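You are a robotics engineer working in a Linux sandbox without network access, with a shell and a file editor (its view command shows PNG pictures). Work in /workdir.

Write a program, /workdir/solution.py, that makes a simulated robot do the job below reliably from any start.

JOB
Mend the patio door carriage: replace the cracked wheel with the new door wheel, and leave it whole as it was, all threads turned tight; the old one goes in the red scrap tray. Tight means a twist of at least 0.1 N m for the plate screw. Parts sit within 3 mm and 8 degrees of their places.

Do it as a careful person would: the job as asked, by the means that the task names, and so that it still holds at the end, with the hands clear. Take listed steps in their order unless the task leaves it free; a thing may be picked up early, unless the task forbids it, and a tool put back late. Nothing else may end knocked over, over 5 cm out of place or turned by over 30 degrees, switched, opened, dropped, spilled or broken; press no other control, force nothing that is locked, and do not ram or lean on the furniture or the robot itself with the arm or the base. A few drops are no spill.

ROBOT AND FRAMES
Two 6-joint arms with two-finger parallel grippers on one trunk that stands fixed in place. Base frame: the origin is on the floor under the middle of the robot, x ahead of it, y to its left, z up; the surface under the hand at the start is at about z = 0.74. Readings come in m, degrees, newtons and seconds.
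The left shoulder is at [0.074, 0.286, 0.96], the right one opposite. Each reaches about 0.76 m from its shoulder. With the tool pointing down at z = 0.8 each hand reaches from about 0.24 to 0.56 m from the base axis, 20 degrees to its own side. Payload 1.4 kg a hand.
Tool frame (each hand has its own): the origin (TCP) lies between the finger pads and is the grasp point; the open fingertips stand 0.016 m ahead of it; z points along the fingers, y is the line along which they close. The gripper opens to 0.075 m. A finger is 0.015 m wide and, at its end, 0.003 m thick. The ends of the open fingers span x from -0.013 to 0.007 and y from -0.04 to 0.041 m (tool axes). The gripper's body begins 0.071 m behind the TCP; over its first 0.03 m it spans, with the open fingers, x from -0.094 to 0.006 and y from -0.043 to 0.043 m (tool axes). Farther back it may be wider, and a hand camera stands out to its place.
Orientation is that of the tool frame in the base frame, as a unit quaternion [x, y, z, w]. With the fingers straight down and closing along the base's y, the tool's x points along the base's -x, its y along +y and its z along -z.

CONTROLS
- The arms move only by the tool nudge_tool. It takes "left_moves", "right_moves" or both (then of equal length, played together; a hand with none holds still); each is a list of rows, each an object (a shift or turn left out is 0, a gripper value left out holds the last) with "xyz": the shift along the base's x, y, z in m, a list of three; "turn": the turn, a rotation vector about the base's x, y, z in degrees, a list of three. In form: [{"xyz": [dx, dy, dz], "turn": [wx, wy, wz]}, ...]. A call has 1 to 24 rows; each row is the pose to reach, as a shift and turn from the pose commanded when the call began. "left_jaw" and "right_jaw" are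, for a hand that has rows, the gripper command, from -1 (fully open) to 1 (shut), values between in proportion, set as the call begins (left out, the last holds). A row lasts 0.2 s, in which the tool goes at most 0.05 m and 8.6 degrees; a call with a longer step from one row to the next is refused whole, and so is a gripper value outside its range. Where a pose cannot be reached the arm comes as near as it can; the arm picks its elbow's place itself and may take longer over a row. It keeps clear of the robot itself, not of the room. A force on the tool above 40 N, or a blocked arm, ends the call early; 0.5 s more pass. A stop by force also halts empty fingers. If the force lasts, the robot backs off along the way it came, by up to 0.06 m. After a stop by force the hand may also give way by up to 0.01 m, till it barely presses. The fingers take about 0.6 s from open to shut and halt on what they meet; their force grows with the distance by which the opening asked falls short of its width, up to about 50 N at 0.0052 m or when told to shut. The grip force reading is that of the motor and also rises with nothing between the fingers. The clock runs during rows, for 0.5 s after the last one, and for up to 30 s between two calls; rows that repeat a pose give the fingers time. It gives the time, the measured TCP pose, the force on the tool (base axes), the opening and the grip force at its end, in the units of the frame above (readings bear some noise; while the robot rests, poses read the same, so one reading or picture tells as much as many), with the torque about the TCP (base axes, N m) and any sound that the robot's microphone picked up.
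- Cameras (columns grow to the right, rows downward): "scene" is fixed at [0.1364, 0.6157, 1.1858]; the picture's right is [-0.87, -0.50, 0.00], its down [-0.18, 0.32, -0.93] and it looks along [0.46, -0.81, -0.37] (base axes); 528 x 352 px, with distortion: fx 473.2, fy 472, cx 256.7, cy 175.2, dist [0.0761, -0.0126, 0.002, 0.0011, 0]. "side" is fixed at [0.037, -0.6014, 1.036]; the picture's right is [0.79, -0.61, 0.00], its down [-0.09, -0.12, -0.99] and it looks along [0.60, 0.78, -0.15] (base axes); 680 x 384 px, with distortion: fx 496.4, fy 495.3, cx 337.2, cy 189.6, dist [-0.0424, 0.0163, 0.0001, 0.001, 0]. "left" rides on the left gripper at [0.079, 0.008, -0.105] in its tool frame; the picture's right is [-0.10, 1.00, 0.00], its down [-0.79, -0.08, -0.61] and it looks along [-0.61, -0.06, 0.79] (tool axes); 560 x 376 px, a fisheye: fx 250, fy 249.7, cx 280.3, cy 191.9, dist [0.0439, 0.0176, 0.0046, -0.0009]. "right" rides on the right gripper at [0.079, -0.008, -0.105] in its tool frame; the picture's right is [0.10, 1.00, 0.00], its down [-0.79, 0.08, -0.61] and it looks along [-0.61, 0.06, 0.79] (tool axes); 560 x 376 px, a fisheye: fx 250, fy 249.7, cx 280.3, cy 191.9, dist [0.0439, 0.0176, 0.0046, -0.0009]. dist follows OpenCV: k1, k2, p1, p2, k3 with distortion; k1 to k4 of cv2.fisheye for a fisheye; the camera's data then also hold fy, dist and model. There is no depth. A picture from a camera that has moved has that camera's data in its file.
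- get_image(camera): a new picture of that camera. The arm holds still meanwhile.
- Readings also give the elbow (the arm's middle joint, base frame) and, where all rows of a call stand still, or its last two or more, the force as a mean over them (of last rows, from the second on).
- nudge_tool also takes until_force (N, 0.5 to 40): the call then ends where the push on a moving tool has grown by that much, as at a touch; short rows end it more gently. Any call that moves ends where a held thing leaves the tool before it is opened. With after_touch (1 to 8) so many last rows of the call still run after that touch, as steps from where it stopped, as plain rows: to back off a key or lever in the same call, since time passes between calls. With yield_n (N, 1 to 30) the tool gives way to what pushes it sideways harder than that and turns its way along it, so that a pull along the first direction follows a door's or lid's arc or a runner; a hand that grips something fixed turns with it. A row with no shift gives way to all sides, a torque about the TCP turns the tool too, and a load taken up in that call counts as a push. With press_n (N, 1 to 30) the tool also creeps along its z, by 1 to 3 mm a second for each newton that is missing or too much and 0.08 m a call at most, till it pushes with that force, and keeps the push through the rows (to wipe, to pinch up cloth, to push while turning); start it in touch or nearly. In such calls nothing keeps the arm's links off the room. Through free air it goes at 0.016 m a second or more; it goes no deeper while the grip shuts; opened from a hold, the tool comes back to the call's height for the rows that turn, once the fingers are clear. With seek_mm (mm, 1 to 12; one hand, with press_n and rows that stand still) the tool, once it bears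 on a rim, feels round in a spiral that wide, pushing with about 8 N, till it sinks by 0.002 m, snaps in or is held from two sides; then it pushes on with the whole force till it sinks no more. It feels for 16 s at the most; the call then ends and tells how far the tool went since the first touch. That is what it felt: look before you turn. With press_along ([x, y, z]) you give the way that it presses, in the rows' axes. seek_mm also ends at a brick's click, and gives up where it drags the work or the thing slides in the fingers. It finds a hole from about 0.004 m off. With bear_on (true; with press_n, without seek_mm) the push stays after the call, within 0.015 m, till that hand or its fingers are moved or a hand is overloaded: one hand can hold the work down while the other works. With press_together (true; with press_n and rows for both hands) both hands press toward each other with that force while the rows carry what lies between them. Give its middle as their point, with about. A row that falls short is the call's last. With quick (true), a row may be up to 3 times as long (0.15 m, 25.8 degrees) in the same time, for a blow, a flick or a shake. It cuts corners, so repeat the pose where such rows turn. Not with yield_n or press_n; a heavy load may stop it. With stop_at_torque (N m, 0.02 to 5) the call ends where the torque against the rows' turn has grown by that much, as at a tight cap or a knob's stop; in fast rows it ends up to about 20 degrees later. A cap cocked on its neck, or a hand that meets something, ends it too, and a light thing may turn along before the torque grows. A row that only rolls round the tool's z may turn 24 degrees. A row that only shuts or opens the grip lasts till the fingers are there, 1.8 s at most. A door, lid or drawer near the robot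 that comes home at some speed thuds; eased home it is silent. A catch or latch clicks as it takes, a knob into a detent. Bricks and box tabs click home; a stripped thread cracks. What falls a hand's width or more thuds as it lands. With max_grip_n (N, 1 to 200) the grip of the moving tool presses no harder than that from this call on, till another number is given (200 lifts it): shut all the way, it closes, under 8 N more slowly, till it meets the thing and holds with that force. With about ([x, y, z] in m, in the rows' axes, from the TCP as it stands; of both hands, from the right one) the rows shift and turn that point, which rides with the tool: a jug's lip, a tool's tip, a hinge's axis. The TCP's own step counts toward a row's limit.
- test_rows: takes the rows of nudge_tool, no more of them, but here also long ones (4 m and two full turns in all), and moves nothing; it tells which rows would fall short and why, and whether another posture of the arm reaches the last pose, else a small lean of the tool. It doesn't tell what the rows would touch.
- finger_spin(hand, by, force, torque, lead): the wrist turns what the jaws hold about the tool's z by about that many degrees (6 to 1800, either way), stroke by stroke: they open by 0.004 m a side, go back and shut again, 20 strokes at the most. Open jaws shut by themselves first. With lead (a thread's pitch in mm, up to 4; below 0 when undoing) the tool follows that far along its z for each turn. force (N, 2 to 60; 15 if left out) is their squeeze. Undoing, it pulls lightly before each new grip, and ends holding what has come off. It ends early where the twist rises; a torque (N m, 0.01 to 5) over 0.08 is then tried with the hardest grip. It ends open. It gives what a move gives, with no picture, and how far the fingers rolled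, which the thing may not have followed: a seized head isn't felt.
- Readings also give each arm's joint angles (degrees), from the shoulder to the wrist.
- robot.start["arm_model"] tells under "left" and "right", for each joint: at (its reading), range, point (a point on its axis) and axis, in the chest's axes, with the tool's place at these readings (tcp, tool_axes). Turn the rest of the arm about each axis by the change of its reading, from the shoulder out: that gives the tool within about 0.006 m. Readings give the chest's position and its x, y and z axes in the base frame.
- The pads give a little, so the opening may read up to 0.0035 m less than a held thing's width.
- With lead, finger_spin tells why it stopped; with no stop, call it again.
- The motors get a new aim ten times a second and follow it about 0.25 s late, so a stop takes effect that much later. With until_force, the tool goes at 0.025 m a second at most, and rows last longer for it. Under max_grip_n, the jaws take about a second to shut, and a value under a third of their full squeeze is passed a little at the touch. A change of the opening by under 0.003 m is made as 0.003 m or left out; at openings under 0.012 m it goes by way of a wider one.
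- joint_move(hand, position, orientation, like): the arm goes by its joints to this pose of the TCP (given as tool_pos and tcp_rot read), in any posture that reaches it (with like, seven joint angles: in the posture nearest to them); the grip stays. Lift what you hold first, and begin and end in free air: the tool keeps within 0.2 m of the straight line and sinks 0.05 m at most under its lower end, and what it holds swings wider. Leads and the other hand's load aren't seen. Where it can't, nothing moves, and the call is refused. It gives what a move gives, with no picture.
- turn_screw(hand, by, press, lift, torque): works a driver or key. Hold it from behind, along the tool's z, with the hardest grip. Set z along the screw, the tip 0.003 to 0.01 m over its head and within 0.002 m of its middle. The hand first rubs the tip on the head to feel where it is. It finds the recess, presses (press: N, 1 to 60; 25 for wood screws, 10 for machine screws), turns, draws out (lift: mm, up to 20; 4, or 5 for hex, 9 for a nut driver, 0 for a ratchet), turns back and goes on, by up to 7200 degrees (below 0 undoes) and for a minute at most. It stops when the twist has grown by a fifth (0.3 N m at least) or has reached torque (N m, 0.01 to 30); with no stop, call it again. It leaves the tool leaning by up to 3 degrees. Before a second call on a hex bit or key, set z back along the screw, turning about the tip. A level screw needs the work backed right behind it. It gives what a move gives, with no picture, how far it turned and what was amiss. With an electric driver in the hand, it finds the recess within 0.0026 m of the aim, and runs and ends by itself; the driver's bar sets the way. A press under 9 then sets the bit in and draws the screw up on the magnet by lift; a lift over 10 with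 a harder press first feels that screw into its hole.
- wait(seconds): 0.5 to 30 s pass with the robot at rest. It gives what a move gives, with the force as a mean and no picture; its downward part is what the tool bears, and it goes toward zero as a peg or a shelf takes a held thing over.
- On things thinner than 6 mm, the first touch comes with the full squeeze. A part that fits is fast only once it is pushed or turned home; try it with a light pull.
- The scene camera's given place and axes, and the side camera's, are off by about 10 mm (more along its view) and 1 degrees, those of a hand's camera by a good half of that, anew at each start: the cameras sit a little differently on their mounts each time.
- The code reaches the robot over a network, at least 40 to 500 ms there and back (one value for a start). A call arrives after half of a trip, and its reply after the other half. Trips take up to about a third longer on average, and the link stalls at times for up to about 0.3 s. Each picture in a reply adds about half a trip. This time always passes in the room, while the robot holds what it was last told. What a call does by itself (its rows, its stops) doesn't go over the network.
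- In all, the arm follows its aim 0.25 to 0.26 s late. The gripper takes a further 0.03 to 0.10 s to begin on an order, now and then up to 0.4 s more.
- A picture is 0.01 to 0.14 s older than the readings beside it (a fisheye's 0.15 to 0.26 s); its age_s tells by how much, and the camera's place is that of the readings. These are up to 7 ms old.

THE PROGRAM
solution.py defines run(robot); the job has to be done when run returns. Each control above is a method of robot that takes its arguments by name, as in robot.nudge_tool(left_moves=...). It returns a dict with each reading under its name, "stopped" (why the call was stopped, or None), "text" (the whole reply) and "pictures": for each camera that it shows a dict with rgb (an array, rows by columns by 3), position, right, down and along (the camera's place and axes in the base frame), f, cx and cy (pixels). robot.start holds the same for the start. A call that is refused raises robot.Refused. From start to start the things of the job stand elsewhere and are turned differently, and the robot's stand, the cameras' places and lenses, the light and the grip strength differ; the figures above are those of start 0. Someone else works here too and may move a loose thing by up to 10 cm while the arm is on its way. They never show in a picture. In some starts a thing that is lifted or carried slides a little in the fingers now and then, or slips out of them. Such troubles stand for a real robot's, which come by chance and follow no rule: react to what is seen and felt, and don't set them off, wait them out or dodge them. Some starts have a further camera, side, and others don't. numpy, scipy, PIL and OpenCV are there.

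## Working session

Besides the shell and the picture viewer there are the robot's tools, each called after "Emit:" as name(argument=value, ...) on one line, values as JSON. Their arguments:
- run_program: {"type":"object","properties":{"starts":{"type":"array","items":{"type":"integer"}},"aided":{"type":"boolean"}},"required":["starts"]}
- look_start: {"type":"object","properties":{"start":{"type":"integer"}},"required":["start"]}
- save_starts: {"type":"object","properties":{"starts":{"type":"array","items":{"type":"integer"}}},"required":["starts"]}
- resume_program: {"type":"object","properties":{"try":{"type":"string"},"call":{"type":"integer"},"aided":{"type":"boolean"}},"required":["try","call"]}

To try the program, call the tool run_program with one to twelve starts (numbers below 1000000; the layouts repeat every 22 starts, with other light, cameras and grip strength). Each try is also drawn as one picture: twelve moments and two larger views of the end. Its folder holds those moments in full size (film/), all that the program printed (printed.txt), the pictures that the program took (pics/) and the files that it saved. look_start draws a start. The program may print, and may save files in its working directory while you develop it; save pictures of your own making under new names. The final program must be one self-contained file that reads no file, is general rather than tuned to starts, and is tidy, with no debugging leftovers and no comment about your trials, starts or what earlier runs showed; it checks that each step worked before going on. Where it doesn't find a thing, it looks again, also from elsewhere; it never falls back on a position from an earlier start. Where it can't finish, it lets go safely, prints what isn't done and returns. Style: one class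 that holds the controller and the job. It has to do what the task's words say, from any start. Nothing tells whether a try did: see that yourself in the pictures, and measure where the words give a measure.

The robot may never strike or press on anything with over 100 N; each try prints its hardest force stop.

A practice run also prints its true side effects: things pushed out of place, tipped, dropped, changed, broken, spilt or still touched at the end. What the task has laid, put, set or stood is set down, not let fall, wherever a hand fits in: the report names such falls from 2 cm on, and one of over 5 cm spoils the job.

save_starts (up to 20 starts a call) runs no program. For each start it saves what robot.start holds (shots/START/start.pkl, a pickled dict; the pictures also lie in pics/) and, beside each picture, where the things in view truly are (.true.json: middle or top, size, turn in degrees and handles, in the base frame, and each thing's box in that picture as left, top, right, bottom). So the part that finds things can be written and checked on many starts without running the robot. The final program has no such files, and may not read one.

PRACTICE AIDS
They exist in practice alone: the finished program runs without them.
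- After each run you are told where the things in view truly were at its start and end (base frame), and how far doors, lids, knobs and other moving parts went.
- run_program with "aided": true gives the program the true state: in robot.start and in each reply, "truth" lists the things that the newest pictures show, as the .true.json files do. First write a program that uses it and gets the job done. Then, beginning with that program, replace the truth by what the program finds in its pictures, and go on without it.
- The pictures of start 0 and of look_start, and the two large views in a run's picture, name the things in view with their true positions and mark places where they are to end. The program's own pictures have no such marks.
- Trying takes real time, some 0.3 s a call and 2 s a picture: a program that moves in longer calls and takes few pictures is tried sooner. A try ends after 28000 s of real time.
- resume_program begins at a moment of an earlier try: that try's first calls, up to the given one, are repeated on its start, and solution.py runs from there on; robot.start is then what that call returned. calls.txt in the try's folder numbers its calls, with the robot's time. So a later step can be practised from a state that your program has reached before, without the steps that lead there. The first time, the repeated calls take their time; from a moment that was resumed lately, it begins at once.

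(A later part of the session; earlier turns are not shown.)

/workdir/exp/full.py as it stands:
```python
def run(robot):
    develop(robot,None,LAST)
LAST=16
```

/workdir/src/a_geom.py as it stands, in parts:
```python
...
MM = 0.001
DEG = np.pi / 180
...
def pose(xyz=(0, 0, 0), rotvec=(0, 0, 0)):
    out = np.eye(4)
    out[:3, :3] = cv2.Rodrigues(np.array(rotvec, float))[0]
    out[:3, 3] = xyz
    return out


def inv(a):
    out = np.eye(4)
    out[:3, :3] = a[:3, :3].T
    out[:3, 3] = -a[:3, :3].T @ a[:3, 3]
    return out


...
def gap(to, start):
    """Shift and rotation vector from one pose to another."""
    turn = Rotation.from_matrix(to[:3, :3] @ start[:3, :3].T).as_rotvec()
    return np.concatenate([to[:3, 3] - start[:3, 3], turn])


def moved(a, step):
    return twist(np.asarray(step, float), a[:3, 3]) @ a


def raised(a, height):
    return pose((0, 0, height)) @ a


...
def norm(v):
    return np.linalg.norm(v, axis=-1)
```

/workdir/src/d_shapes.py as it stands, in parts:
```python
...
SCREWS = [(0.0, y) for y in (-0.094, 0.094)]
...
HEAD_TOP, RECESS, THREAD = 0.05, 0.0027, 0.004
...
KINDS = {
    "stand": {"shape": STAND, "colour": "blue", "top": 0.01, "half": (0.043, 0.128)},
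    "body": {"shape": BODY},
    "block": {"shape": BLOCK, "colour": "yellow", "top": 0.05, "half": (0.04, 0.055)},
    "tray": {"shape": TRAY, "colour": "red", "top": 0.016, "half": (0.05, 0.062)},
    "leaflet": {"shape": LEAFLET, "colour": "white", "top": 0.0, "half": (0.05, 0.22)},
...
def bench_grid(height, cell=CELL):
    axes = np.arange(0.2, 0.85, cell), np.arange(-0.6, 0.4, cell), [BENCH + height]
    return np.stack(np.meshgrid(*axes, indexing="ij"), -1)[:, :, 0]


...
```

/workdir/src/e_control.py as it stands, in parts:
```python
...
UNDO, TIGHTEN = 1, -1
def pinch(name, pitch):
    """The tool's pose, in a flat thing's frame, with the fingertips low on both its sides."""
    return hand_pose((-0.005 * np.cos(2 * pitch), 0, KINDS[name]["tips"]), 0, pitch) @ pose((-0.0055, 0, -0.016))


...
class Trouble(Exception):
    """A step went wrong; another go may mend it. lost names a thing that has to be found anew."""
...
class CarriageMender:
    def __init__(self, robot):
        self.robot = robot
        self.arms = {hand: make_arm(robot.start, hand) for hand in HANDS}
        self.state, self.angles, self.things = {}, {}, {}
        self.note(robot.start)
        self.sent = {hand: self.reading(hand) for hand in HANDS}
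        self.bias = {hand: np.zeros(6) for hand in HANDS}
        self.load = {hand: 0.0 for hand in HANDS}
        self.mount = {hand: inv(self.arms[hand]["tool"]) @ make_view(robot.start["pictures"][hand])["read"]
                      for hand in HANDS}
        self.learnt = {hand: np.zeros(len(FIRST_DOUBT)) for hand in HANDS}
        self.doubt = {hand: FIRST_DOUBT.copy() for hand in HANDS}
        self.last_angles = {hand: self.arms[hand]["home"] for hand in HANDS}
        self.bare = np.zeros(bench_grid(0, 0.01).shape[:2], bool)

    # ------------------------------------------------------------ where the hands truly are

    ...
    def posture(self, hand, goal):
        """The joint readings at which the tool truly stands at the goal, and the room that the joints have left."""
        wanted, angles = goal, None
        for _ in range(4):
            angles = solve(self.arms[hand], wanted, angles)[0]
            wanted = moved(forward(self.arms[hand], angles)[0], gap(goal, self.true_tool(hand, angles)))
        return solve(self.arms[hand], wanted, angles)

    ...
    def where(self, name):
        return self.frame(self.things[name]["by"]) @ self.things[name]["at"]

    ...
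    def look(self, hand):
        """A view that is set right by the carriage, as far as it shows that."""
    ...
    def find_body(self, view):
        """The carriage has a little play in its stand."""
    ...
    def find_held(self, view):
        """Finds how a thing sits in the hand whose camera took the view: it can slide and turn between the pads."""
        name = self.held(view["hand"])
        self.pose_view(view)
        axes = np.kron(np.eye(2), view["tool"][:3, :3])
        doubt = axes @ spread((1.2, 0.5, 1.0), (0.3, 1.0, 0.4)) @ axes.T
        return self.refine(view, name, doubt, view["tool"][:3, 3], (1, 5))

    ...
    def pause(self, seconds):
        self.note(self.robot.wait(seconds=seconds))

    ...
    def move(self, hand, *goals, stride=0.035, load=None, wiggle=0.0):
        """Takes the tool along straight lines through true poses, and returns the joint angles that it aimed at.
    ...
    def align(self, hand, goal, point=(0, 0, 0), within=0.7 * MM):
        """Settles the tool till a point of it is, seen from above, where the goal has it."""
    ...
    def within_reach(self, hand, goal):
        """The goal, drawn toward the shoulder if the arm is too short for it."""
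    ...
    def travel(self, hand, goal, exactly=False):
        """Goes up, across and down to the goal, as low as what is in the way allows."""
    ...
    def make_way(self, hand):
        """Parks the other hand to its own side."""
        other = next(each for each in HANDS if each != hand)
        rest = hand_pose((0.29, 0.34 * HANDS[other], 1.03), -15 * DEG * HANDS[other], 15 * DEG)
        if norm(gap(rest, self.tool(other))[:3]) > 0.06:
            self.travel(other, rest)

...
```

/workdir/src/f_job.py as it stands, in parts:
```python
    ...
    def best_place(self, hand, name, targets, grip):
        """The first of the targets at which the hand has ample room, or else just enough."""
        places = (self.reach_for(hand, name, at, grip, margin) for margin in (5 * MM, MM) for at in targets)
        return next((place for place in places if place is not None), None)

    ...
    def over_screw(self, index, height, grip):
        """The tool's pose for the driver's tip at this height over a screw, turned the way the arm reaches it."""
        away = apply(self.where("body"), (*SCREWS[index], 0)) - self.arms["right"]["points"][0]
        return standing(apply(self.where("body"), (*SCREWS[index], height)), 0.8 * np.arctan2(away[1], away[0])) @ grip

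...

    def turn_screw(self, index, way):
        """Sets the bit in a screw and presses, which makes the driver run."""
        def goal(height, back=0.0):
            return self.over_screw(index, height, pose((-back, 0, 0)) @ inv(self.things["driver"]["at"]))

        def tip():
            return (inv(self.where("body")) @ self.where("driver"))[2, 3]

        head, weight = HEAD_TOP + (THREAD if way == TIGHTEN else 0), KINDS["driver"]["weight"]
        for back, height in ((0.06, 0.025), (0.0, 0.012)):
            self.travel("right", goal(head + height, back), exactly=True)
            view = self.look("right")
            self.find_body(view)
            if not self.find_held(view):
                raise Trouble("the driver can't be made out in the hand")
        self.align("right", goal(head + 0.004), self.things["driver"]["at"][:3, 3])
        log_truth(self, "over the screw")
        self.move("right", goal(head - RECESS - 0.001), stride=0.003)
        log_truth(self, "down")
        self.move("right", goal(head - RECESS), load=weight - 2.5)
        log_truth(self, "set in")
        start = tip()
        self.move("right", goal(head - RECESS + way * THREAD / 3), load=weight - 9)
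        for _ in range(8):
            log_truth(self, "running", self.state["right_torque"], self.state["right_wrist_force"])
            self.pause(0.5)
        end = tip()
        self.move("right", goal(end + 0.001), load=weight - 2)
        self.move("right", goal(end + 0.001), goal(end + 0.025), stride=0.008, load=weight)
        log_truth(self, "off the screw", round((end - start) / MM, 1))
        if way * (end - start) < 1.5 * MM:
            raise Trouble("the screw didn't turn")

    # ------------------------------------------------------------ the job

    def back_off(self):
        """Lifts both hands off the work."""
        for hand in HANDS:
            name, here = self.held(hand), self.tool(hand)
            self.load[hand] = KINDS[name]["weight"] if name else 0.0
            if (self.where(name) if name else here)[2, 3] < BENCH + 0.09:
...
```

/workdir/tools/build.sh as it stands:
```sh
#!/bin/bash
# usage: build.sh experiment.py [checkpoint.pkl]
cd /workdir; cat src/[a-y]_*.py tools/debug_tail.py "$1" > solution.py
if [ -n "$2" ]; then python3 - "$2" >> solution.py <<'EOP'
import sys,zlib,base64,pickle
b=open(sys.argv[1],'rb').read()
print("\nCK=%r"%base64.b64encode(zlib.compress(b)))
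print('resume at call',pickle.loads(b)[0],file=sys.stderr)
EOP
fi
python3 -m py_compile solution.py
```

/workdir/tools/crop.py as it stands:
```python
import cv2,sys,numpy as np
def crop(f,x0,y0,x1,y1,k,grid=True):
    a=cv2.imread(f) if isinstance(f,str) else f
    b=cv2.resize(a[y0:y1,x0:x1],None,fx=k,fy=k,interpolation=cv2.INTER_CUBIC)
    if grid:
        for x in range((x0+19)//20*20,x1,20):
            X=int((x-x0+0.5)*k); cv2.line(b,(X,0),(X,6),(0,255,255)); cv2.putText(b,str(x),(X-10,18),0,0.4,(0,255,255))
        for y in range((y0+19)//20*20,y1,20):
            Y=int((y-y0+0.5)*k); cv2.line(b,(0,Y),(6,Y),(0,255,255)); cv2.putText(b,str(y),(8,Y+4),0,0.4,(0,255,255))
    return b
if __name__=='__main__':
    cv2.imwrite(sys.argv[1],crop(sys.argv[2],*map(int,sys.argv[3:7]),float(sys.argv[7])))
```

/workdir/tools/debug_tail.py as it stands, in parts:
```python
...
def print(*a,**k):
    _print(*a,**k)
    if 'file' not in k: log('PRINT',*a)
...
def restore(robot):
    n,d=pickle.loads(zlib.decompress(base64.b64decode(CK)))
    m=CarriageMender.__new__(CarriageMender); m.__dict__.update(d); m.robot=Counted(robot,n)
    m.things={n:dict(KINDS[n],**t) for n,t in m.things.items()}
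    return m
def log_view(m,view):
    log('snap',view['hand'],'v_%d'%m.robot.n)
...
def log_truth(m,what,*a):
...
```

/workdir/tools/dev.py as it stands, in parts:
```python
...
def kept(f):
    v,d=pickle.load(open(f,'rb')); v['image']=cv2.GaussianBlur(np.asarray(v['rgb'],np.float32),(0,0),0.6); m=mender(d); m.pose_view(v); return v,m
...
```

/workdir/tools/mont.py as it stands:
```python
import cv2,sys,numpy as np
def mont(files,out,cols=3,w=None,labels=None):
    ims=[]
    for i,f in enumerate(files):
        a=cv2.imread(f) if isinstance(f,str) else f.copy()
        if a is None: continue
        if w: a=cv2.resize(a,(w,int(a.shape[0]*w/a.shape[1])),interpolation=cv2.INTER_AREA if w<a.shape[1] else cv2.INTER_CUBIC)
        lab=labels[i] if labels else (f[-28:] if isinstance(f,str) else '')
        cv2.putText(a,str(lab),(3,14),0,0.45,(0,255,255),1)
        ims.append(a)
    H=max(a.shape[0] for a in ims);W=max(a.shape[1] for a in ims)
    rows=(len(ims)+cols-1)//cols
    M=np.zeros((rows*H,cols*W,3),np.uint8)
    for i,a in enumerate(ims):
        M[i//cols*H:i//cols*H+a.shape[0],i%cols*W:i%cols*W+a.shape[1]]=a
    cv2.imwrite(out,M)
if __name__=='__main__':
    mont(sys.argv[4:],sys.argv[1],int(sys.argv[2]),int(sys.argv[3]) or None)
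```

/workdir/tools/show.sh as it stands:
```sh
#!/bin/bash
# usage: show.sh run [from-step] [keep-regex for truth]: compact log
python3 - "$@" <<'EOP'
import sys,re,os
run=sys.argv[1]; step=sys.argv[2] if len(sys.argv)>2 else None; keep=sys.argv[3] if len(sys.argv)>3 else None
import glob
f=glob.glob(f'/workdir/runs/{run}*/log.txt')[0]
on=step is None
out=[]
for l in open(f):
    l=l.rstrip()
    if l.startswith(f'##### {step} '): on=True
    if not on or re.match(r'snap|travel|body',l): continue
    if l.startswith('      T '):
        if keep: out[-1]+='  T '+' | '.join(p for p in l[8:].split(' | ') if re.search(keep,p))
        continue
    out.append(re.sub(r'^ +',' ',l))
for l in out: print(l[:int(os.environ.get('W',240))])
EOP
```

View /workdir/view/a.png

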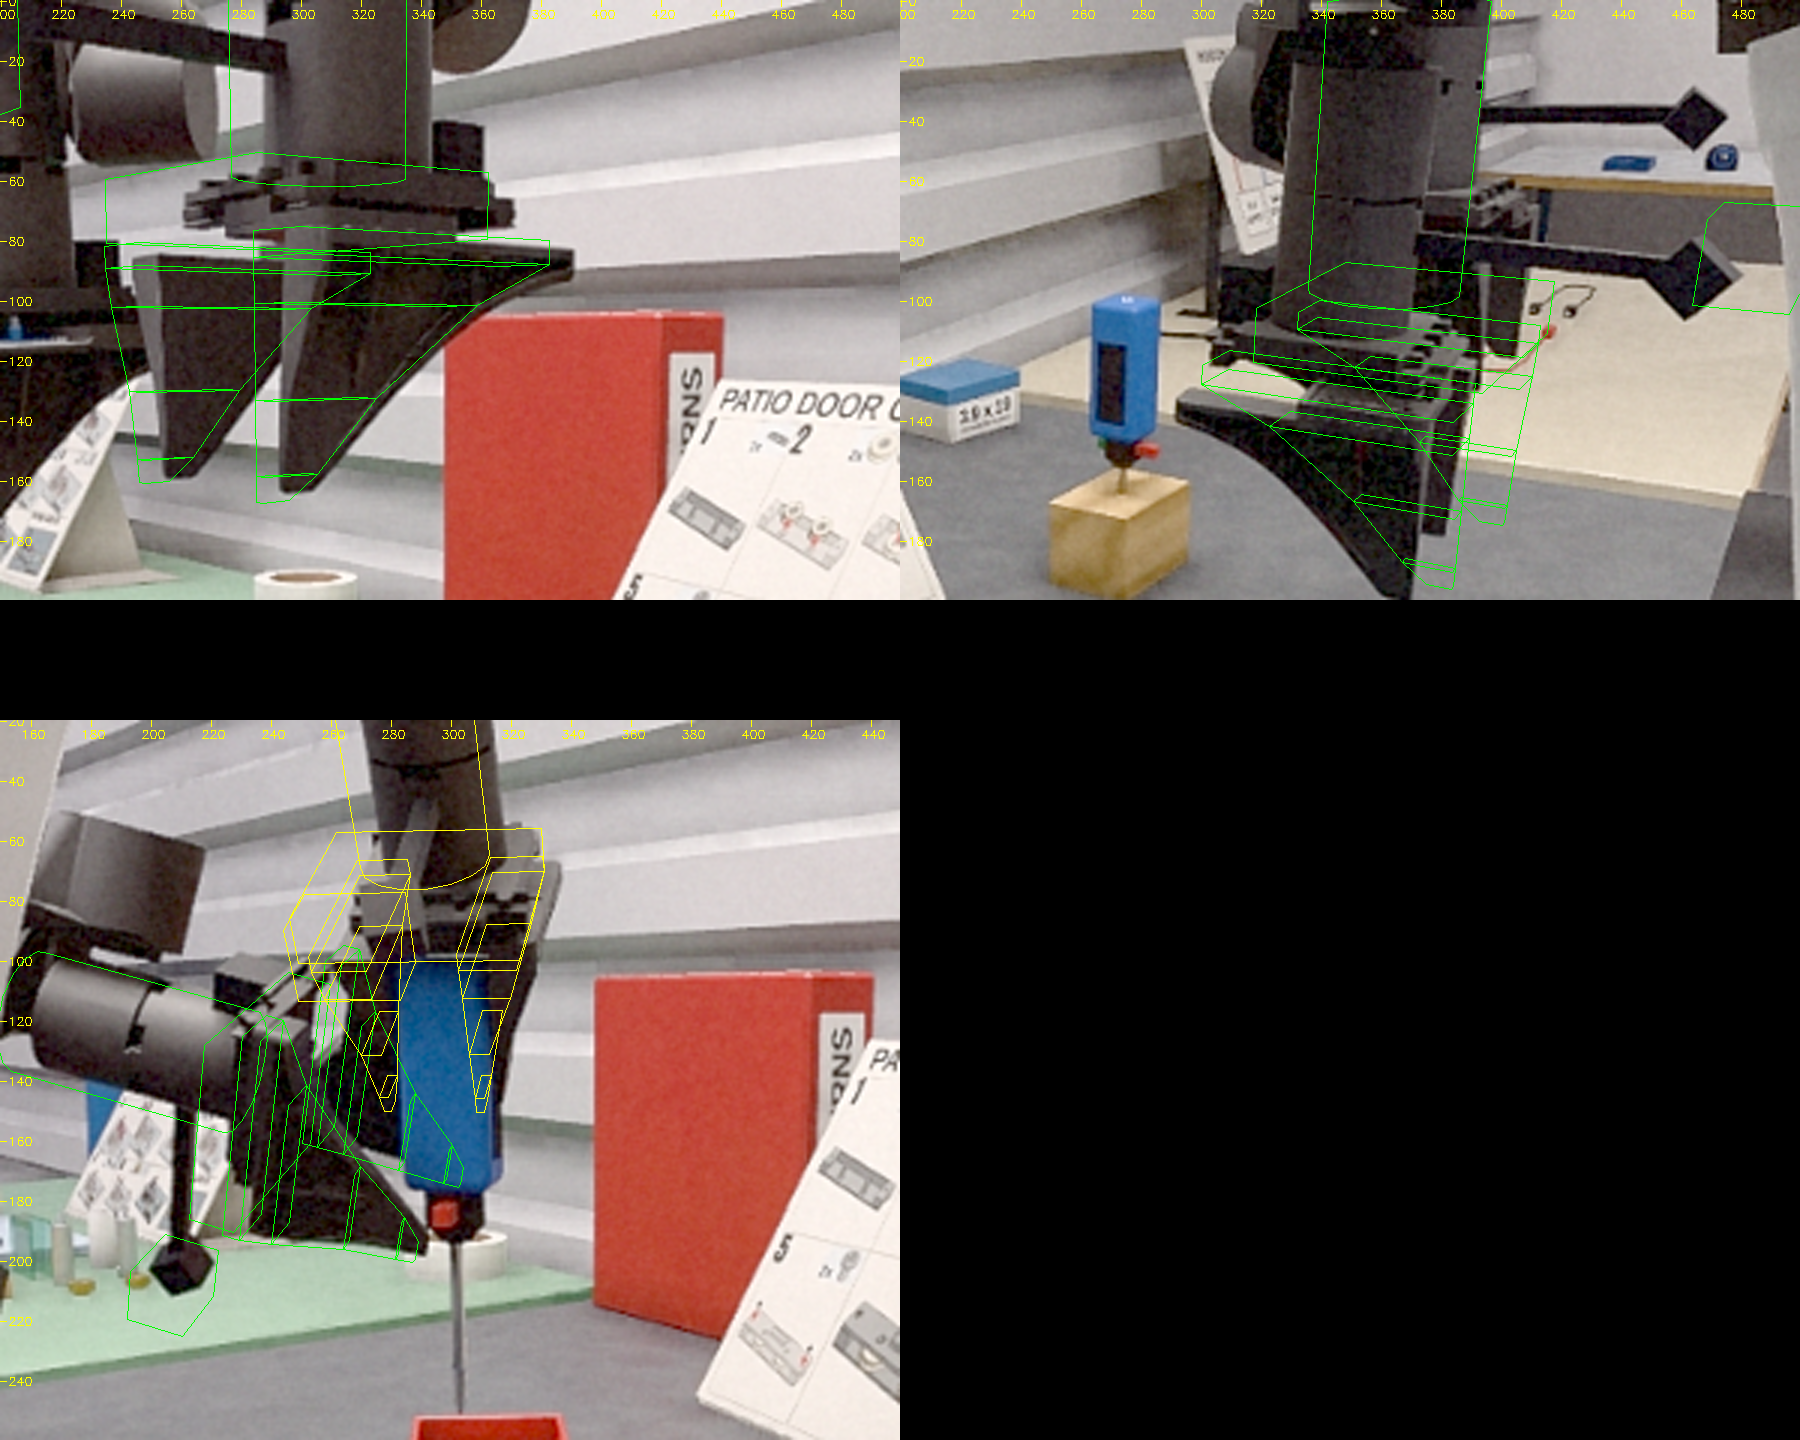

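```bash
cd /workdir; cat > /tmp/a.py <<'EOF'
exec(open('/workdir/tools/dev.py').read())
ims=[]
for f in ('v_43','v_45','v_66','v_68'):
    v,m=kept(f'/workdir/runs/020_start0/{f}.pkl')
    ims.append(np.ascontiguousarray(v['rgb'][...,::-1]))
cv2.imwrite('/workdir/view/a.png',cv2.resize(np.vstack([np.hstack(ims[:2]),np.hstack(ims[2:])]),None,fx=1.3,fy=1.3))
EOF
python3 /tmp/a.py
```

```text
(no output)
```

View /workdir/view/a.png

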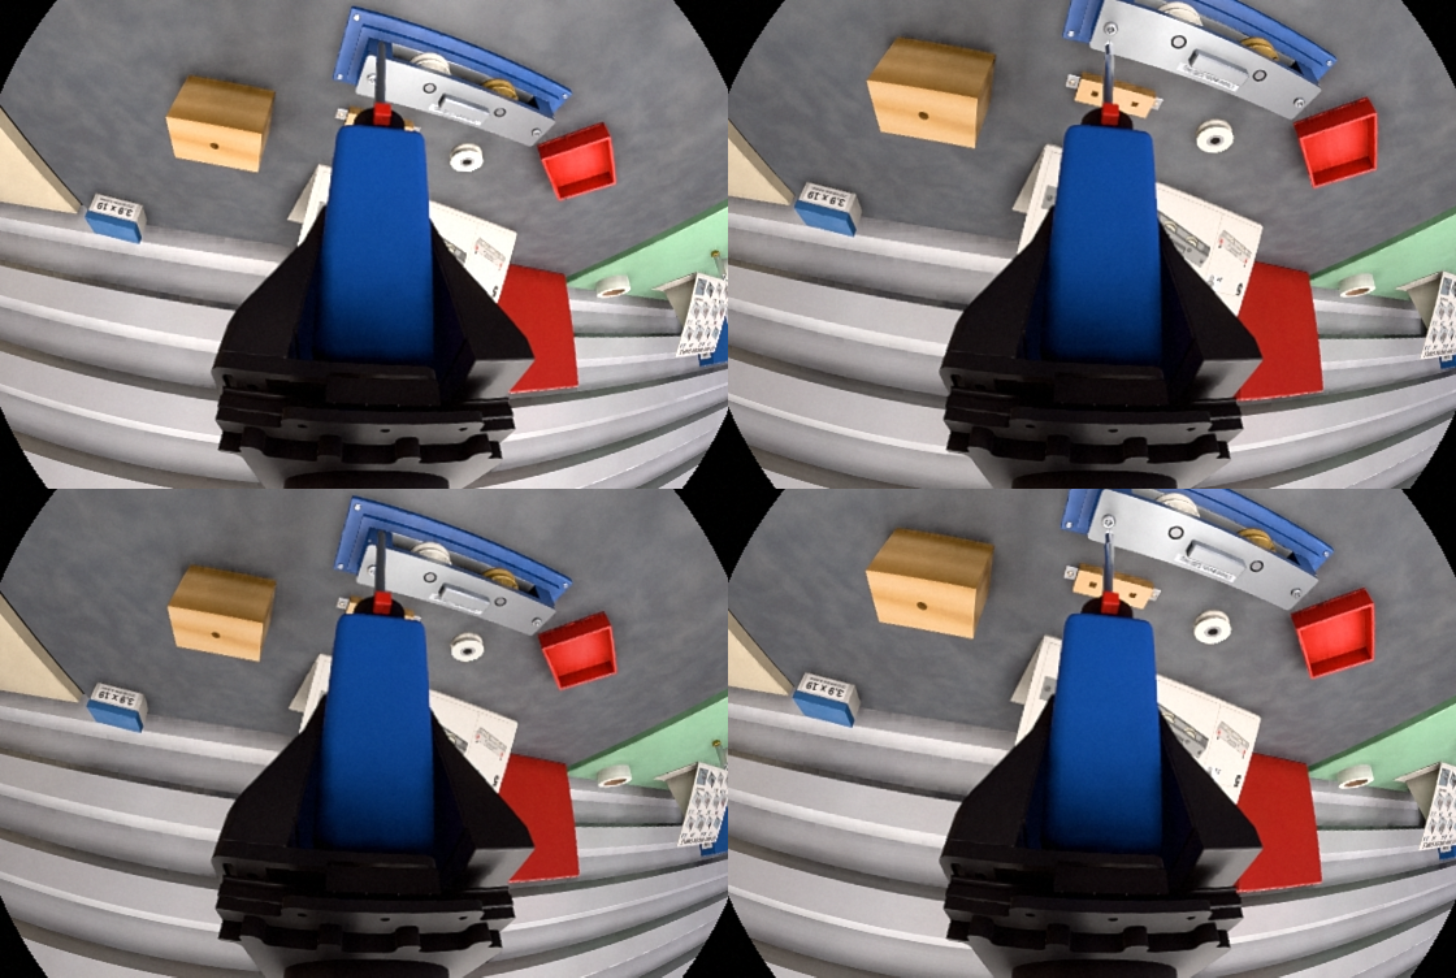

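```bash
cd /workdir; python3 - <<'EOF'
s=open('src/f_job.py').read()
a=s.index('    def turn_screw(self'); b=s.index('    # ------------------------------------------------------------ the job')
new='''    def turn_screw(self, index, way):
        """Sets the bit in a screw and presses, which makes the driver run, till the screw has gone all the way."""
        def goal(height, back=0.0):
            return self.over_screw(index, HEAD_TOP - RECESS + height, pose((-back, 0, 0)) @ inv(self.things["driver"]["at"]))

        def tip():
            return (inv(self.where("body")) @ self.where("driver"))[:3, 3] - (*SCREWS[index], HEAD_TOP - RECESS)

        start, weight = self.screw_rise[index], KINDS["driver"]["weight"]
        for back, height in ((0.06, 0.028), (0.0, 0.015)):
            self.travel("right", goal(start + height, back), exactly=True)
            view = self.look("right")
            self.find_body(view)
            if not self.find_held(view):
                raise Trouble("the driver can't be made out in the hand")
        self.align("right", goal(start + 0.0065), self.things["driver"]["at"][:3, 3])
        log_truth(self, "over the screw")
        self.move("right", goal(start - 0.0005), stride=0.003)
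        log_truth(self, "down")
        self.move("right", goal(start), load=weight - 2.5)
        log_truth(self, "set in")
        if norm(tip()[:2]) > 2.7 * MM:
            raise Trouble("the bit missed the recess")
        self.move("right", goal(THREAD / 2), load=weight - 12)
        heights = []
        while len(heights) < 12 and norm(tip()[:2]) < 3 * MM:
            heights.append(tip()[2])
            log_truth(self, "running", self.state["right_torque"], self.state["right_wrist_force"])
            if len(heights) > 5 and np.ptp(heights[-4:]) < 0.5 * MM:
                break
            self.pause(0.5)
        self.move("right", goal(tip()[2] + 0.001), load=weight - 2)
        log_truth(self, "eased")
        end = tip()
        self.move("right", goal(end[2]), goal(end[2] + 0.025), stride=0.008, load=weight)
        log_truth(self, "off the screw", np.round(end / MM, 1), np.round(np.array(heights) / MM, 1))
        if norm(end[:2]) < 2.7 * MM:
            self.screw_rise[index] = np.clip(end[2], 0, THREAD)
        if norm(end[:2]) > 2.7 * MM or way * (end[2] - THREAD / 2) < 0:
            raise Trouble("the screw didn't turn all the way")
        self.screw_rise[index] = THREAD if way == UNDO else 0.0

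'''
s=s[:a]+new+s[b:]
open('src/f_job.py','w').write(s)
s=open('src/e_control.py').read()
s=s.replace("        self.bare = np.zeros(bench_grid(0, 0.01).shape[:2], bool)\n","        self.bare = np.zeros(bench_grid(0, 0.01).shape[:2], bool)\n        self.pin, self.screw_rise = None, [0.0, 0.0]\n")
open('src/e_control.py','w').write(s)
s=open('tools/debug_tail.py').read()
s=s.replace("    m.things={n:dict(KINDS[n],**t) for n,t in m.things.items()}\n    return m","    m.things={n:dict(KINDS[n],**t) for n,t in m.things.items()}\n    m.__dict__.setdefault('screw_rise',[0.0,0.0])\n    return m")
open('tools/debug_tail.py','w').write(s)
EOF
tools/build.sh exp/full.py runs/019_start0/ck_02.pkl
```

```text
resume at call 41
```

Emit:
resume_program(try="runs/019_start0", call=41, aided=true)

```text
start 0: the program ran to its end; ended at 475 s after 173 calls; force stops 0; side effects: none; picture: runs/021_start0/film.png
truly, at the start (base frame, m): door wheel middle [0.6, -0.029, 0.748], turned 132.0 degrees; door wheel middle [0.484, -0.14, 0.764], turned -90.0 degrees; side plate middle [0.49, -0.1, 0.788], turned -90.0 degrees; plate screw middle [0.49, -0.006, 0.782], turned -90.0 degrees; plate screw middle [0.49, -0.194, 0.782], turned -90.0 degrees; cracked wheel middle [0.484, -0.06, 0.764], turned -90.0 degrees; red scrap tray top [0.536, 0.13, 0.744], turned -34.0 degrees; carriage body middle [0.49, -0.1, 0.767], turned -90.0 degrees; scrap tray middle [0.536, 0.13, 0.754], turned -124.0 degrees; electric cross screwdriver middle [0.6, -0.343, 0.899], turned -94.0 degrees; way bar (green end pushed in: it drives in; red: o middle [0.595, -0.343, 0.848], slid to 0.005 (shut -0.005, open 0.005); electric cross screwdriver shaft middle [0.6, -0.344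, 0.795], turned to -0.0 degrees (shut 0.0, open 360.0); tool block middle [0.601, -0.344, 0.775], turned -94.0 degrees
truly, at the end (base frame, m): door wheel middle [0.6, -0.029, 0.748], turned 132.0 degrees; spacer ring middle [0.4, 0.033, 0.743], turned -47.0 degrees; door wheel middle [0.484, -0.14, 0.764], turned -90.0 degrees; spacer ring middle [0.484, -0.14, 0.775], turned -90.0 degrees; side plate middle [0.371, -0.13, 0.749], turned -90.0 degrees; plate screw middle [0.372, -0.035, 0.748], turned -71.0 degrees; plate screw middle [0.372, -0.223, 0.748], turned 3.0 degrees; cracked wheel middle [0.534, 0.129, 0.752], turned -110.0 degrees; red scrap tray top [0.536, 0.13, 0.744], turned -34.0 degrees; carriage body middle [0.49, -0.1, 0.767], turned -90.0 degrees; electric cross screwdriver middle [0.603, -0.345, 0.899], turned -94.0 degrees; way bar (green end pushed in: it drives in; red: o middle [0.607, -0.345, 0.848], slid to -0.005 (shut -0.005, open 0.005); scrap tray middle [0.536, 0.13, 0.754], turned -124.0 degrees; electric cross screwdriver shaft middle [0.601, -0.344, 0.795], turned to 7732.3 degrees (shut 0.0, open 360.0); tool block middle [0.601, -0.344, 0.775], turned -94.0 degrees; leaflet middle [0.822, -0.029, 0.873], turned -101.0 degrees
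truly, parts that move: way bar (green end pushed in: it drives in; red: o slides from -5 (shut) to 5 (open) mm: 5 at the start, -5 to 5 on the way, -5 at the end; electric cross screwdriver shaft turns from 0 (shut) to 360 (open) degrees: -0 at the start, -0 to 7732.3 on the way, 7732.3 at the end
Trying again: the fingers missed the new wheel.
Trying again: the new wheel is not where it was.
Trying again: there is no room to grip the new wheel.
Trying again: the fingers missed the new wheel.
Trying again: the fingers missed the new wheel.
Traceback (most recent call last):
  File "solution.py", line 1473, in develop
    log('#####',i,what); m.attempt(*step); m.next_step=i+1; checkpoint(m,'%02d'%(i+1))
                         ~~~~~~~~~^^^^^^^
  File "solution.py", line 1396, in attempt
    raise Unfinished(str(trouble))
<run_path>.Unfinished: the fingers missed the new wheel
```

```bash
cd /workdir; W=200 tools/show.sh 021 2 'shaft|screw' | awk '/##### 4/{exit}1' | grep -v "align\|sight\|refine"; W=250 tools/show.sh 021 4 'plate|ring|wheel' | grep -v "^ play" | awk '/Trying again/{n++} n<1'
```

```text
##### 2 turn the first screw
 play 42 right 21 [0.5, 0.1, -0.2, -0.1, 0.2, -0.0] [-0.4, -0.3, -3.0] 0.0418
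 play 44 right 16 [0.6, -0.1, 1.6, 0.1, -0.3, 0.1] [0.3, 1.1, -1.8] 0.0418
 play 46 right 13 [-0.4, -0.2, 0.6, -0.1, -0.1, -0.1] [1.0, 0.7, -3.3] 0.0418
>> over the screw  driver@[-0.2, -94.6, 54.4]  T e screw [0, 94, 42] 0 | e screw [0, -94, 42] 0 | r shaft [1, -95, 54] 0.0
 play 47 right 5 [-1.2, -0.3, 1.6, -0.1, 0.1, 0.0] [0.8, 0.7, -3.0] 0.0418
>> down  driver@[-1.3, -94.5, 48.5]  T e screw [0, 94, 42] 0 | e screw [0, -94, 42] 0 | r shaft [0, -95, 49] 0.0
 play 48 right 2 [-1.0, 0.5, -0.7, 0.0, 0.1, 0.1] [-3.3, -0.4, -1.5] 0.0418
>> set in  driver@[-1.1, -93.4, 46.6]  T e screw [0, 94, 42] 0 | e screw [0, -94, 42] 0 | r shaft [0, -94, 47] 0.0
 play 49 right 4 [-0.0, 0.2, -3.1, 0.2, 0.2, 0.1] [-0.6, -1.4, 10.0] 0.0418
>> running [-0.02, 0.0, -0.01] [-0.6, -1.4, 10.0]  driver@[-0.6, -93.2, 46.1]  T e screw [0, 94, 42] 0 | e screw [0, -94, 42] 0 | r shaft [0, -94, 48] 129.6
>> running [0.03, 0.07, 0.0] [-0.7, 0.4, 11.3]  driver@[-0.5, -93.1, 47.3]  T e screw [0, 94, 42] 0 | e screw [0, -94, 43] 0 | r shaft [0, -94, 49] 645.5
>> running [0.0, 0.06, -0.05] [-1.4, -0.4, 11.5]  driver@[-0.6, -92.9, 48.0]  T e screw [0, 94, 42] 0 | e screw [0, -94, 45] 0 | r shaft [0, -94, 50] 1161.1
>> running [0.01, -0.02, 0.01] [-0.6, 0.6, 8.6]  driver@[-0.3, -92.7, 48.6]  T e screw [0, 94, 42] 0 | e screw [0, -94, 46] 0 | r shaft [0, -94, 51] 1900.2
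>> running [0.08, -0.01, -0.04] [-1.0, -0.2, 8.6]  driver@[-0.3, -92.7, 48.6]  T e screw [0, 94, 42] 0 | e screw [0, -94, 46] 0 | r shaft [0, -94, 51] 2506.0
>> running [0.01, -0.06, -0.02] [-0.7, -0.1, 8.8]  driver@[-0.3, -92.7, 48.6]  T e screw [0, 94, 42] 0 | e screw [0, -94, 46] 0 | r shaft [0, -94, 51] 3107.1
>> running [0.05, -0.03, 0.01] [-1.3, 0.8, 8.2]  driver@[-0.3, -92.7, 48.6]  T e screw [0, 94, 42] 0 | e screw [0, -94, 46] 0 | r shaft [0, -94, 51] 3700.4
 play 56 right 4 [-0.9, 1.0, 0.3, 0.1, 0.0, 0.2] [-1.2, 0.1, -1.8] 0.0418
>> eased  driver@[-0.9, -92.6, 50.0]  T e screw [0, 94, 42] 0 | e screw [0, -94, 46] 0 | r shaft [0, -94, 51] 4042.8
 play 57 right 8 [-1.1, 0.8, -3.4, 0.0, 0.2, 0.1] [-0.2, -0.3, -3.5] 0.0418
>> off the screw [-0.9  1.4  2.7] [-1.2  0.   0.7  1.3  1.3  1.3  1.3]  driver@[-1.7, -93.2, 71.7]  T e screw [0, 94, 42] 0 | e screw [0, -94, 46] 0 | r shaft [0, -94, 72] 4042.8
=== checkpoint 03 call 57 clock 141.8 cpu 1
##### 3 turn the second screw
 play 58 right 20 [-1.0, -0.3, -0.3, 0.1, 0.2, 0.1] [-0.4, -1.5, -4.1] 0.0418
 play 60 right 16 [0.8, 0.8, 1.5, 0.2, -0.1, 0.0] [0.1, -0.1, -3.8] 0.0418
 play 62 right 13 [-0.4, -0.4, -1.4, -0.1, 0.0, -0.2] [-0.5, 0.5, -3.2] 0.0418
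 play 63 right 13 [-0.5, -0.2, -3.6, -0.2, 0.2, -0.0] [1.6, 0.9, -2.5] 0.0418
 play 64 right 13 [0.3, 1.0, 1.5, 0.1, -0.2, 0.2] [0.7, 0.3, -3.4] 0.0418
 play 65 right 13 [0.8, 0.6, 1.7, -0.0, -0.1, -0.2] [-0.7, -1.2, -4.1] 0.0418
 play 66 right 13 [-1.0, 0.1, -2.3, -0.1, 0.2, -0.0] [0.0, 0.1, -3.6] 0.0418
 play 67 right 13 [0.0, -0.8, -1.8, -0.1, 0.1, 0.1] [-0.8, -0.4, -3.9] 0.0418
>> over the screw  driver@[-0.3, 93.0, 52.0]  T e screw [0, 94, 42] 0 | e screw [0, -94, 46] 0 | r shaft [0, 93, 52] 4042.8
 play 68 right 4 [0.1, -0.1, 0.9, 0.0, 0.1, 0.2] [2.0, 2.1, -1.4] 0.0418
>> down  driver@[-0.3, 94.1, 47.7]  T e screw [0, 94, 42] 0 | e screw [0, -94, 46] 0 | r shaft [0, 94, 48] 4042.8
 play 69 right 2 [0.1, -0.5, 0.2, 0.2, -0.0, 0.1] [0.8, 1.0, 0.2] 0.0418
>> set in  driver@[0.1, 94.1, 47.4]  T e screw [0, 94, 42] 0 | e screw [0, -94, 46] 0 | r shaft [0, 94, 48] 4042.8
 play 70 right 4 [-0.1, 1.5, -3.5, 0.2, 0.1, 0.0] [-1.1, 0.0, 5.8] 0.0418
>> running [0.04, -0.12, -0.04] [-1.1, 0.0, 5.8]  driver@[-0.3, 96.4, 46.0]  T e screw [0, 94, 42] 0 | e screw [0, -94, 46] 0 | r shaft [0, 94, 47] 4131.0
>> running [-0.07, 0.02, -0.03] [-0.5, -1.3, 10.5]  driver@[-0.0, 96.4, 47.7]  T e screw [0, 94, 43] 0 | e screw [0, -94, 46] 0 | r shaft [0, 94, 48] 4778.0
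>> running [0.04, 0.0, -0.03] [-1.3, 0.1, 7.8]  driver@[-0.0, 96.2, 49.7]  T e screw [0, 94, 46] 0 | e screw [0, -94, 46] 0 | r shaft [0, 94, 50] 5652.0
>> running [0.05, -0.03, -0.02] [-1.6, -0.4, 8.0]  driver@[-0.0, 96.2, 49.7]  T e screw [0, 94, 46] 0 | e screw [0, -94, 46] 0 | r shaft [0, 94, 51] 6262.0
>> running [0.04, -0.04, 0.0] [-1.0, -0.3, 9.1]  driver@[-0.2, 96.1, 49.7]  T e screw [0, 94, 46] 0 | e screw [0, -94, 46] 0 | r shaft [0, 94, 51] 6843.6
>> running [0.06, -0.04, -0.01] [0.2, -0.1, 8.0]  driver@[-0.2, 96.1, 49.7]  T e screw [0, 94, 46] 0 | e screw [0, -94, 46] 0 | r shaft [0, 94, 51] 7421.2
 play 76 right 4 [-0.1, -0.1, -0.7, -0.1, 0.2, -0.1] [-3.9, -3.3, -3.8] 0.0418
>> eased  driver@[-0.7, 93.8, 50.1]  T e screw [0, 94, 46] 0 | e screw [0, -94, 46] 0 | r shaft [-1, 94, 51] 7732.3
 play 77 right 8 [0.1, -0.4, 3.7, 0.3, -0.5, -0.1] [-0.7, -0.6, -4.9] 0.0418
>> off the screw [-0.7 -0.2  2.8] [-1.3  0.4  2.4  2.4  2.4  2.4]  driver@[1.4, 94.2, 78.6]  T e screw [0, 94, 46] 0 | e screw [0, -94, 46] 0 | r shaft [1, 94, 79] 7732.3
=== checkpoint 04 call 77 clock 185.8 cpu 2
##### 4 put the driver back
sight right stand 0.65 240 [-0.6, -0.5, 0.3, 0.0, 0.1, -0.1] 0.7
refine driver 0.79 68 [-0.3, 0.0, -0.0, -0.0, -0.4, -0.0] 1
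sight right block 0.94 133 [0.4, -0.2, 0.3, -0.0, -0.1, -0.0] 0.3
sight right stand 0.74 103 [-0.0, -0.3, 0.2, -0.0, -0.0, 0.1] 0.3
refine driver 0.62 53 [-0.1, 0.1, 0.0, -0.1, -0.1, -0.0] 5
sight right block 0.95 101 [-0.2, 0.3, 0.6, -0.1, -0.1, -0.1] 0.3
 align [-20.4  -0.5  13.8]
 align [ 1.6 -0.2  3.7]
 align [ 1.  -0.4  0.9]
>> into the block [1.5, -0.4, -4.4, 0.0, 0.3, -0.2]  driver@[111.6, -244.0, 53.6]  T r wheel [110, 71, 8] 0 | r wheel [-6, -40, 24] 0 | e plate [0, 0, 48] 0 | d wheel [-6, 40, 24] 0
>> stowed  T r wheel [110, 71, 8] 0 | r wheel [-6, -40, 24] 0 | e plate [0, 0, 48] 0 | d wheel [-6, 40, 24] 0
=== checkpoint 05 call 89 clock 213.2 cpu 4
##### 5 take the plate off
sight right stand 0.84 622 [0.3, 0.4, -0.0, 0.1, -0.0, 0.0] 0.3
sight right stand 0.85 605 [-0.2, 0.7, 0.2, 0.0, -0.1, 0.1] 2.2
 align [ 0.9 -0.4  3.1]
 align [-0.5  0.  -0.1]
>> at the plate [-1.0, 0.1, 2.9, 0.1, -0.2, 0.0]  T r wheel [110, 71, 8] 0 | r wheel [-6, -40, 24] 0 | e plate [0, 0, 48] 0 | d wheel [-6, 40, 24] 0
>> lifted plate [-1.4, -0.7, -5.5, -0.1, 0.3, -0.1]  plate@[-0.3, -0.7, 52.2]  T r wheel [110, 71, 8] 0 | r wheel [-6, -40, 24] 0 | e plate [0, 0, 61] 1 | d wheel [-6, 40, 24] 0
sight right stand 0.84 423 [0.5, -0.7, 0.3, 0.0, -0.1, -0.1] 7.1
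refine plate 0.86 217 [-0.1, -0.1, -0.3, 0.1, -0.1, -0.1] 1
sight right stand 0.75 263 [-0.3, -0.2, -0.1, 0.0, -0.0, 0.0] 0.3
refine plate 0.87 221 [0.0, -0.0, -0.1, -0.0, -0.2, -0.0] 1
 align [-0.  -0.5  5.8]
>> laid plate [-1.7, -0.5, -0.5, -0.0, 0.3, 0.0]  plate@[-119.2, -29.2, -0.5]  T r wheel [110, 71, 8] 0 | r wheel [-6, -40, 24] 0 | er ring [-6, -40, 35] 0 | e plate [-119, -30, 9] 0 | d wheel [-6, 40, 24] 0
sight right stand 0.78 320 [0.5, 0.1, 0.5, 0.0, -0.1, -0.0] 1.8
sight right plate 0.9 245 [-0.1, -0.3, -0.3, 0.0, -0.1, 0.0] 0.3
=== checkpoint 06 call 107 clock 249.8 cpu 6
##### 6 take the spacer off
sight right stand 0.85 699 [0.1, -0.2, 0.1, -0.0, 0.1, -0.0] 0.3
sight right stand 0.82 646 [-0.6, 0.7, -0.2, 0.0, 0.0, 0.1] 4.5
 align [-1.  -0.6  2.5]
 align [ 0.4 -0.   1.3]
>> at the spacer [0.8, 0.3, 3.5, -0.1, -0.1, 0.1]  T r wheel [110, 71, 8] 0 | er ring [-6, 40, 35] 0 | r wheel [-6, -40, 24] 0 | er ring [-6, -40, 35] 0 | e plate [-119, -30, 9] 0 | d wheel [-6, 40, 24] 0
>> lifted spacer [-2.1, -1.4, -6.1, -0.4, 0.4, -0.0]  spacer@[-8.7, 38.6, 52.8]  T r wheel [110, 71, 8] 0 | er ring [-9, 38, 56] 1 | r wheel [-6, -40, 24] 0 | er ring [-6, -40, 35] 0 | e plate [-119, -30, 9] 0 | d wheel [-6, 40, 24] 0
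sight right stand 0.83 618 [0.4, -0.1, 0.6, 0.0, -0.0, 0.0] 6.1
refine spacer 0.7 22 [-0.3, -0.1, -0.4, -0.0, -0.1, -0.0] 1
sight right stand 0.79 463 [-0.3, 1.3, 0.3, 0.2, -0.1, 0.0] 2.7
refine spacer 0.71 22 [0.0, 0.0, -0.0, 0.1, -0.1, 0.0] 1
 align [-0.2 -0.9  3. ]
>> laid spacer [1.5, 1.0, 2.9, 0.3, -0.2, -0.1]  spacer@[-91.1, 131.5, 2.9]  T r wheel [110, 71, 8] 0 | er ring [-91, 132, 8] 0 | r wheel [-6, -40, 24] 0 | er ring [-6, -40, 35] 0 | e plate [-119, -30, 9] 0 | d wheel [-6, 40, 24] 0
sight right stand 0.79 490 [0.0, -0.2, 0.1, 0.0, -0.0, -0.0] 0.4
sight right spacer 0.82 40 [0.6, 1.3, -0.1, -0.0, -0.0, -0.0] 0.1
=== checkpoint 07 call 125 clock 286.4 cpu 7
##### 7 scrap the cracked wheel
plan cracked wheel ('left', 0.4188790204786391)
sight left stand 0.8 615 [2.7, -1.8, 3.1, -0.3, -0.2, 0.3] 1.2
sight left stand 0.75 512 [-1.0, 0.2, -0.5, 0.0, -0.0, 0.0] 2.1
 align [-0.2  0.6 -0.5]
>> at the cracked wheel [3.1, -2.1, 6.8, -0.3, -0.3, 0.2]  T r wheel [110, 71, 8] 0 | er ring [-90, 133, 3] 0 | r wheel [-6, -40, 24] 0 | er ring [-6, -40, 35] 0 | e plate [-119, -30, 9] 0 | d wheel [-6, 40, 24] 0
>> lifted cracked wheel [-0.5, 2.4, -5.6, 0.3, 0.4, 0.2]  cracked wheel@[-8.3, 42.6, 50.9]  T r wheel [110, 71, 8] 0 | er ring [-90, 133, 3] 0 | r wheel [-6, -40, 24] 0 | er ring [-6, -40, 35] 0 | e plate [-119, -30, 9] 0 | d wheel [-9, 42, 60] 1
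sight left stand 0.78 523 [0.2, -0.3, 0.3, 0.0, 0.1, 0.1] 1.5
refine cracked wheel 0.83 51 [1.7, -0.1, -0.2, -0.2, 1.6, 0.1] 5
sight left stand 0.79 621 [1.4, 0.6, 0.2, 0.0, 0.2, 0.1] 2.3
refine cracked wheel 0.8 49 [0.1, 0.0, -0.0, -0.0, -0.1, 0.0] 1
sight left tray 0.73 94 [0.3, 0.4, -0.5, -0.1, -0.1, -0.3] 0.8
 align [-1.  -1.2  3.3]
>> laid cracked wheel [1.8, -1.4, 3.0, -0.1, 0.0, 0.1]  cracked wheel@[48.5, 228.6, 7.0]  T r wheel [110, 71, 8] 0 | er ring [-90, 133, 3] 0 | r wheel [-6, -40, 24] 0 | er ring [-6, -40, 35] 0 | e plate [-119, -30, 9] 0 | d wheel [47, 228, 16] 2
sight left stand 0.78 613 [0.2, 0.4, 0.2, -0.0, 0.1, 0.0] 1.3
sight left cracked wheel 0.73 54 [-4.6, 1.2, 0.2, 0.0, -0.0, -0.0] 0.6
=== checkpoint 08 call 143 clock 330.5 cpu 10
##### 8 fit the new wheel
plan new wheel ('right', 0.5585053606381855)
sight right new wheel 0.91 68 [0.6, 2.8, 0.1, 0.0, -0.0, 0.0] 0.2
sight right new wheel 0.86 64 [0.2, 0.1, 0.1, 0.0, -0.0, 0.0] 0.0
 align [-66.5 -38.1 249.7]
 align [-70.6 -38.3 237.6]
 align [-75.8 -39.7 219.9]
 align [-81.  -43.7 210. ]
 align [-85.4 -45.6 195.9]
 align [-79.8 -41.3 194.7]
>> at the new wheel [-73.0, -37.5, 185.5, -0.8, 1.8, 0.2]  T r wheel [110, 71, 8] 0 | er ring [-90, 133, 3] 0 | r wheel [-6, -40, 24] 0 | er ring [-6, -40, 35] 0 | e plate [-119, -30, 9] 0 | d wheel [44, 229, 12] 0
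```

```bash
cd /workdir; awk '/##### 8/,0' runs/021_start0/log.txt | grep -v "^      T" | cut -c1-260 | head -24; grep -n "^14[3-9]\|^15[0-2]" runs/021_start0/calls.txt | cut -c1-300
```

```text
##### 8 fit the new wheel
plan new wheel ('right', 0.5585053606381855)
travel left [0.29 0.34 1.03] lift 0 least 230
      play 144 left 20 [2.7, 1.9, 2.7, 0.3, -0.6, 0.3] [0.5, 0.0, 0.1] 0.0572   
      play 145 right 3 [1.9, -1.8, 1.1, -0.2, -0.1, -0.1] [0.6, -0.7, 0.1] 0.059  {'max_grip_n': 200, 'right_jaw': -0.5733333333333333} 
travel right [ 0.6001 -0.0177  0.8095] lift 0 least 137
      play 146 right 24 [-57.9, -32.7, 219.7, 0.1, 0.4, 0.0] [-2.0, -1.0, -1.7] 0.059   
      play 147 right 12 [-60.7, -33.6, 216.7, -0.6, 0.8, -0.1] [0.0, 1.6, 0.4] 0.059   
snap right v_148
sight right new wheel 0.91 68 [0.6, 2.8, 0.1, 0.0, -0.0, 0.0] 0.2
travel right [ 0.6006 -0.0152  0.7835] lift 0 least 195
      play 149 right 24 [-57.1, -35.3, 251.7, -0.4, 0.7, 0.1] [-3.2, -1.4, -0.9] 0.059   
      play 150 right 5 [-59.0, -35.2, 247.5, -0.9, 1.4, 0.1] [1.2, 0.0, 0.0] 0.059   
snap right v_151
sight right new wheel 0.86 64 [0.2, 0.1, 0.1, 0.0, -0.0, 0.0] 0.0
   align [-66.5 -38.1 249.7]
      play 152 right 13 [-57.8, -32.0, 239.6, -0.8, 1.9, 0.2] [1.5, 1.0, 0.8] 0.059   
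   align [-70.6 -38.3 237.6]
      play 153 right 13 [-58.4, -30.7, 222.9, -1.3, 3.1, 0.0] [-0.2, -0.6, -0.2] 0.059   
   align [-75.8 -39.7 219.9]
      play 154 right 13 [-59.4, -32.3, 214.1, -1.8, 3.6, -0.0] [-0.7, -0.8, -0.3] 0.059   
   align [-81.  -43.7 210. ]
      play 155 right 13 [-61.1, -32.6, 201.1, -2.4, 4.5, -0.1] [0.5, 0.6, -0.1] 0.059   
   align [-85.4 -45.6 195.9]
143:143 330.7 s get_image
144:144 336.3 s nudge_tool
145:145 337.9 s nudge_tool
146:146 341.7 s nudge_tool
147:147 344.9 s nudge_tool
148:148 345.1 s get_image
149:149 346.5 s nudge_tool
150:150 348.2 s nudge_tool
151:151 348.4 s get_image
152:152 352.1 s nudge_tool
```

```bash
cd /workdir; cat > exp/e10.py <<'EOF'
def run(robot):
    m=restore(robot)
    m.make_way('right')
    name='new wheel'; grip=pinch(name,32*DEG)
    place=m.best_place('right',name,[m.where(name)],grip)
    r=m.robot.r
    class Spy:
        def __getattr__(s,k): return getattr(r,k)
        def nudge_tool(s,**a):
            t=r.test_rows(right_moves=a['right_moves']); print('TEST',t['text'][:500])
            o=r.nudge_tool(**a); print('GOT',len(a['right_moves']),o['text'][:120].replace('\n',' '),'...',o['text'].split('chest axes')[-1][-300:],o['right_joint angles']); return o
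    m.robot.r=Spy()
    print(np.degrees(m.bias['right']), np.degrees(m.arms['right']['range']).tolist())
    g=raised(place@grip,0.05)
    b=m.within_reach('right',raised(g,1.03-g[2,3])); print(b[:3,3],[ (np.degrees(m.posture('right',moved(b,gap(g,b)*p))[0]).round().tolist()) for p in (0,.5,1)])
    m.travel('right',g,exactly=True)
EOF
tools/build.sh exp/e10.py runs/021_start0/ck_08.pkl
```

```text
resume at call 143
```

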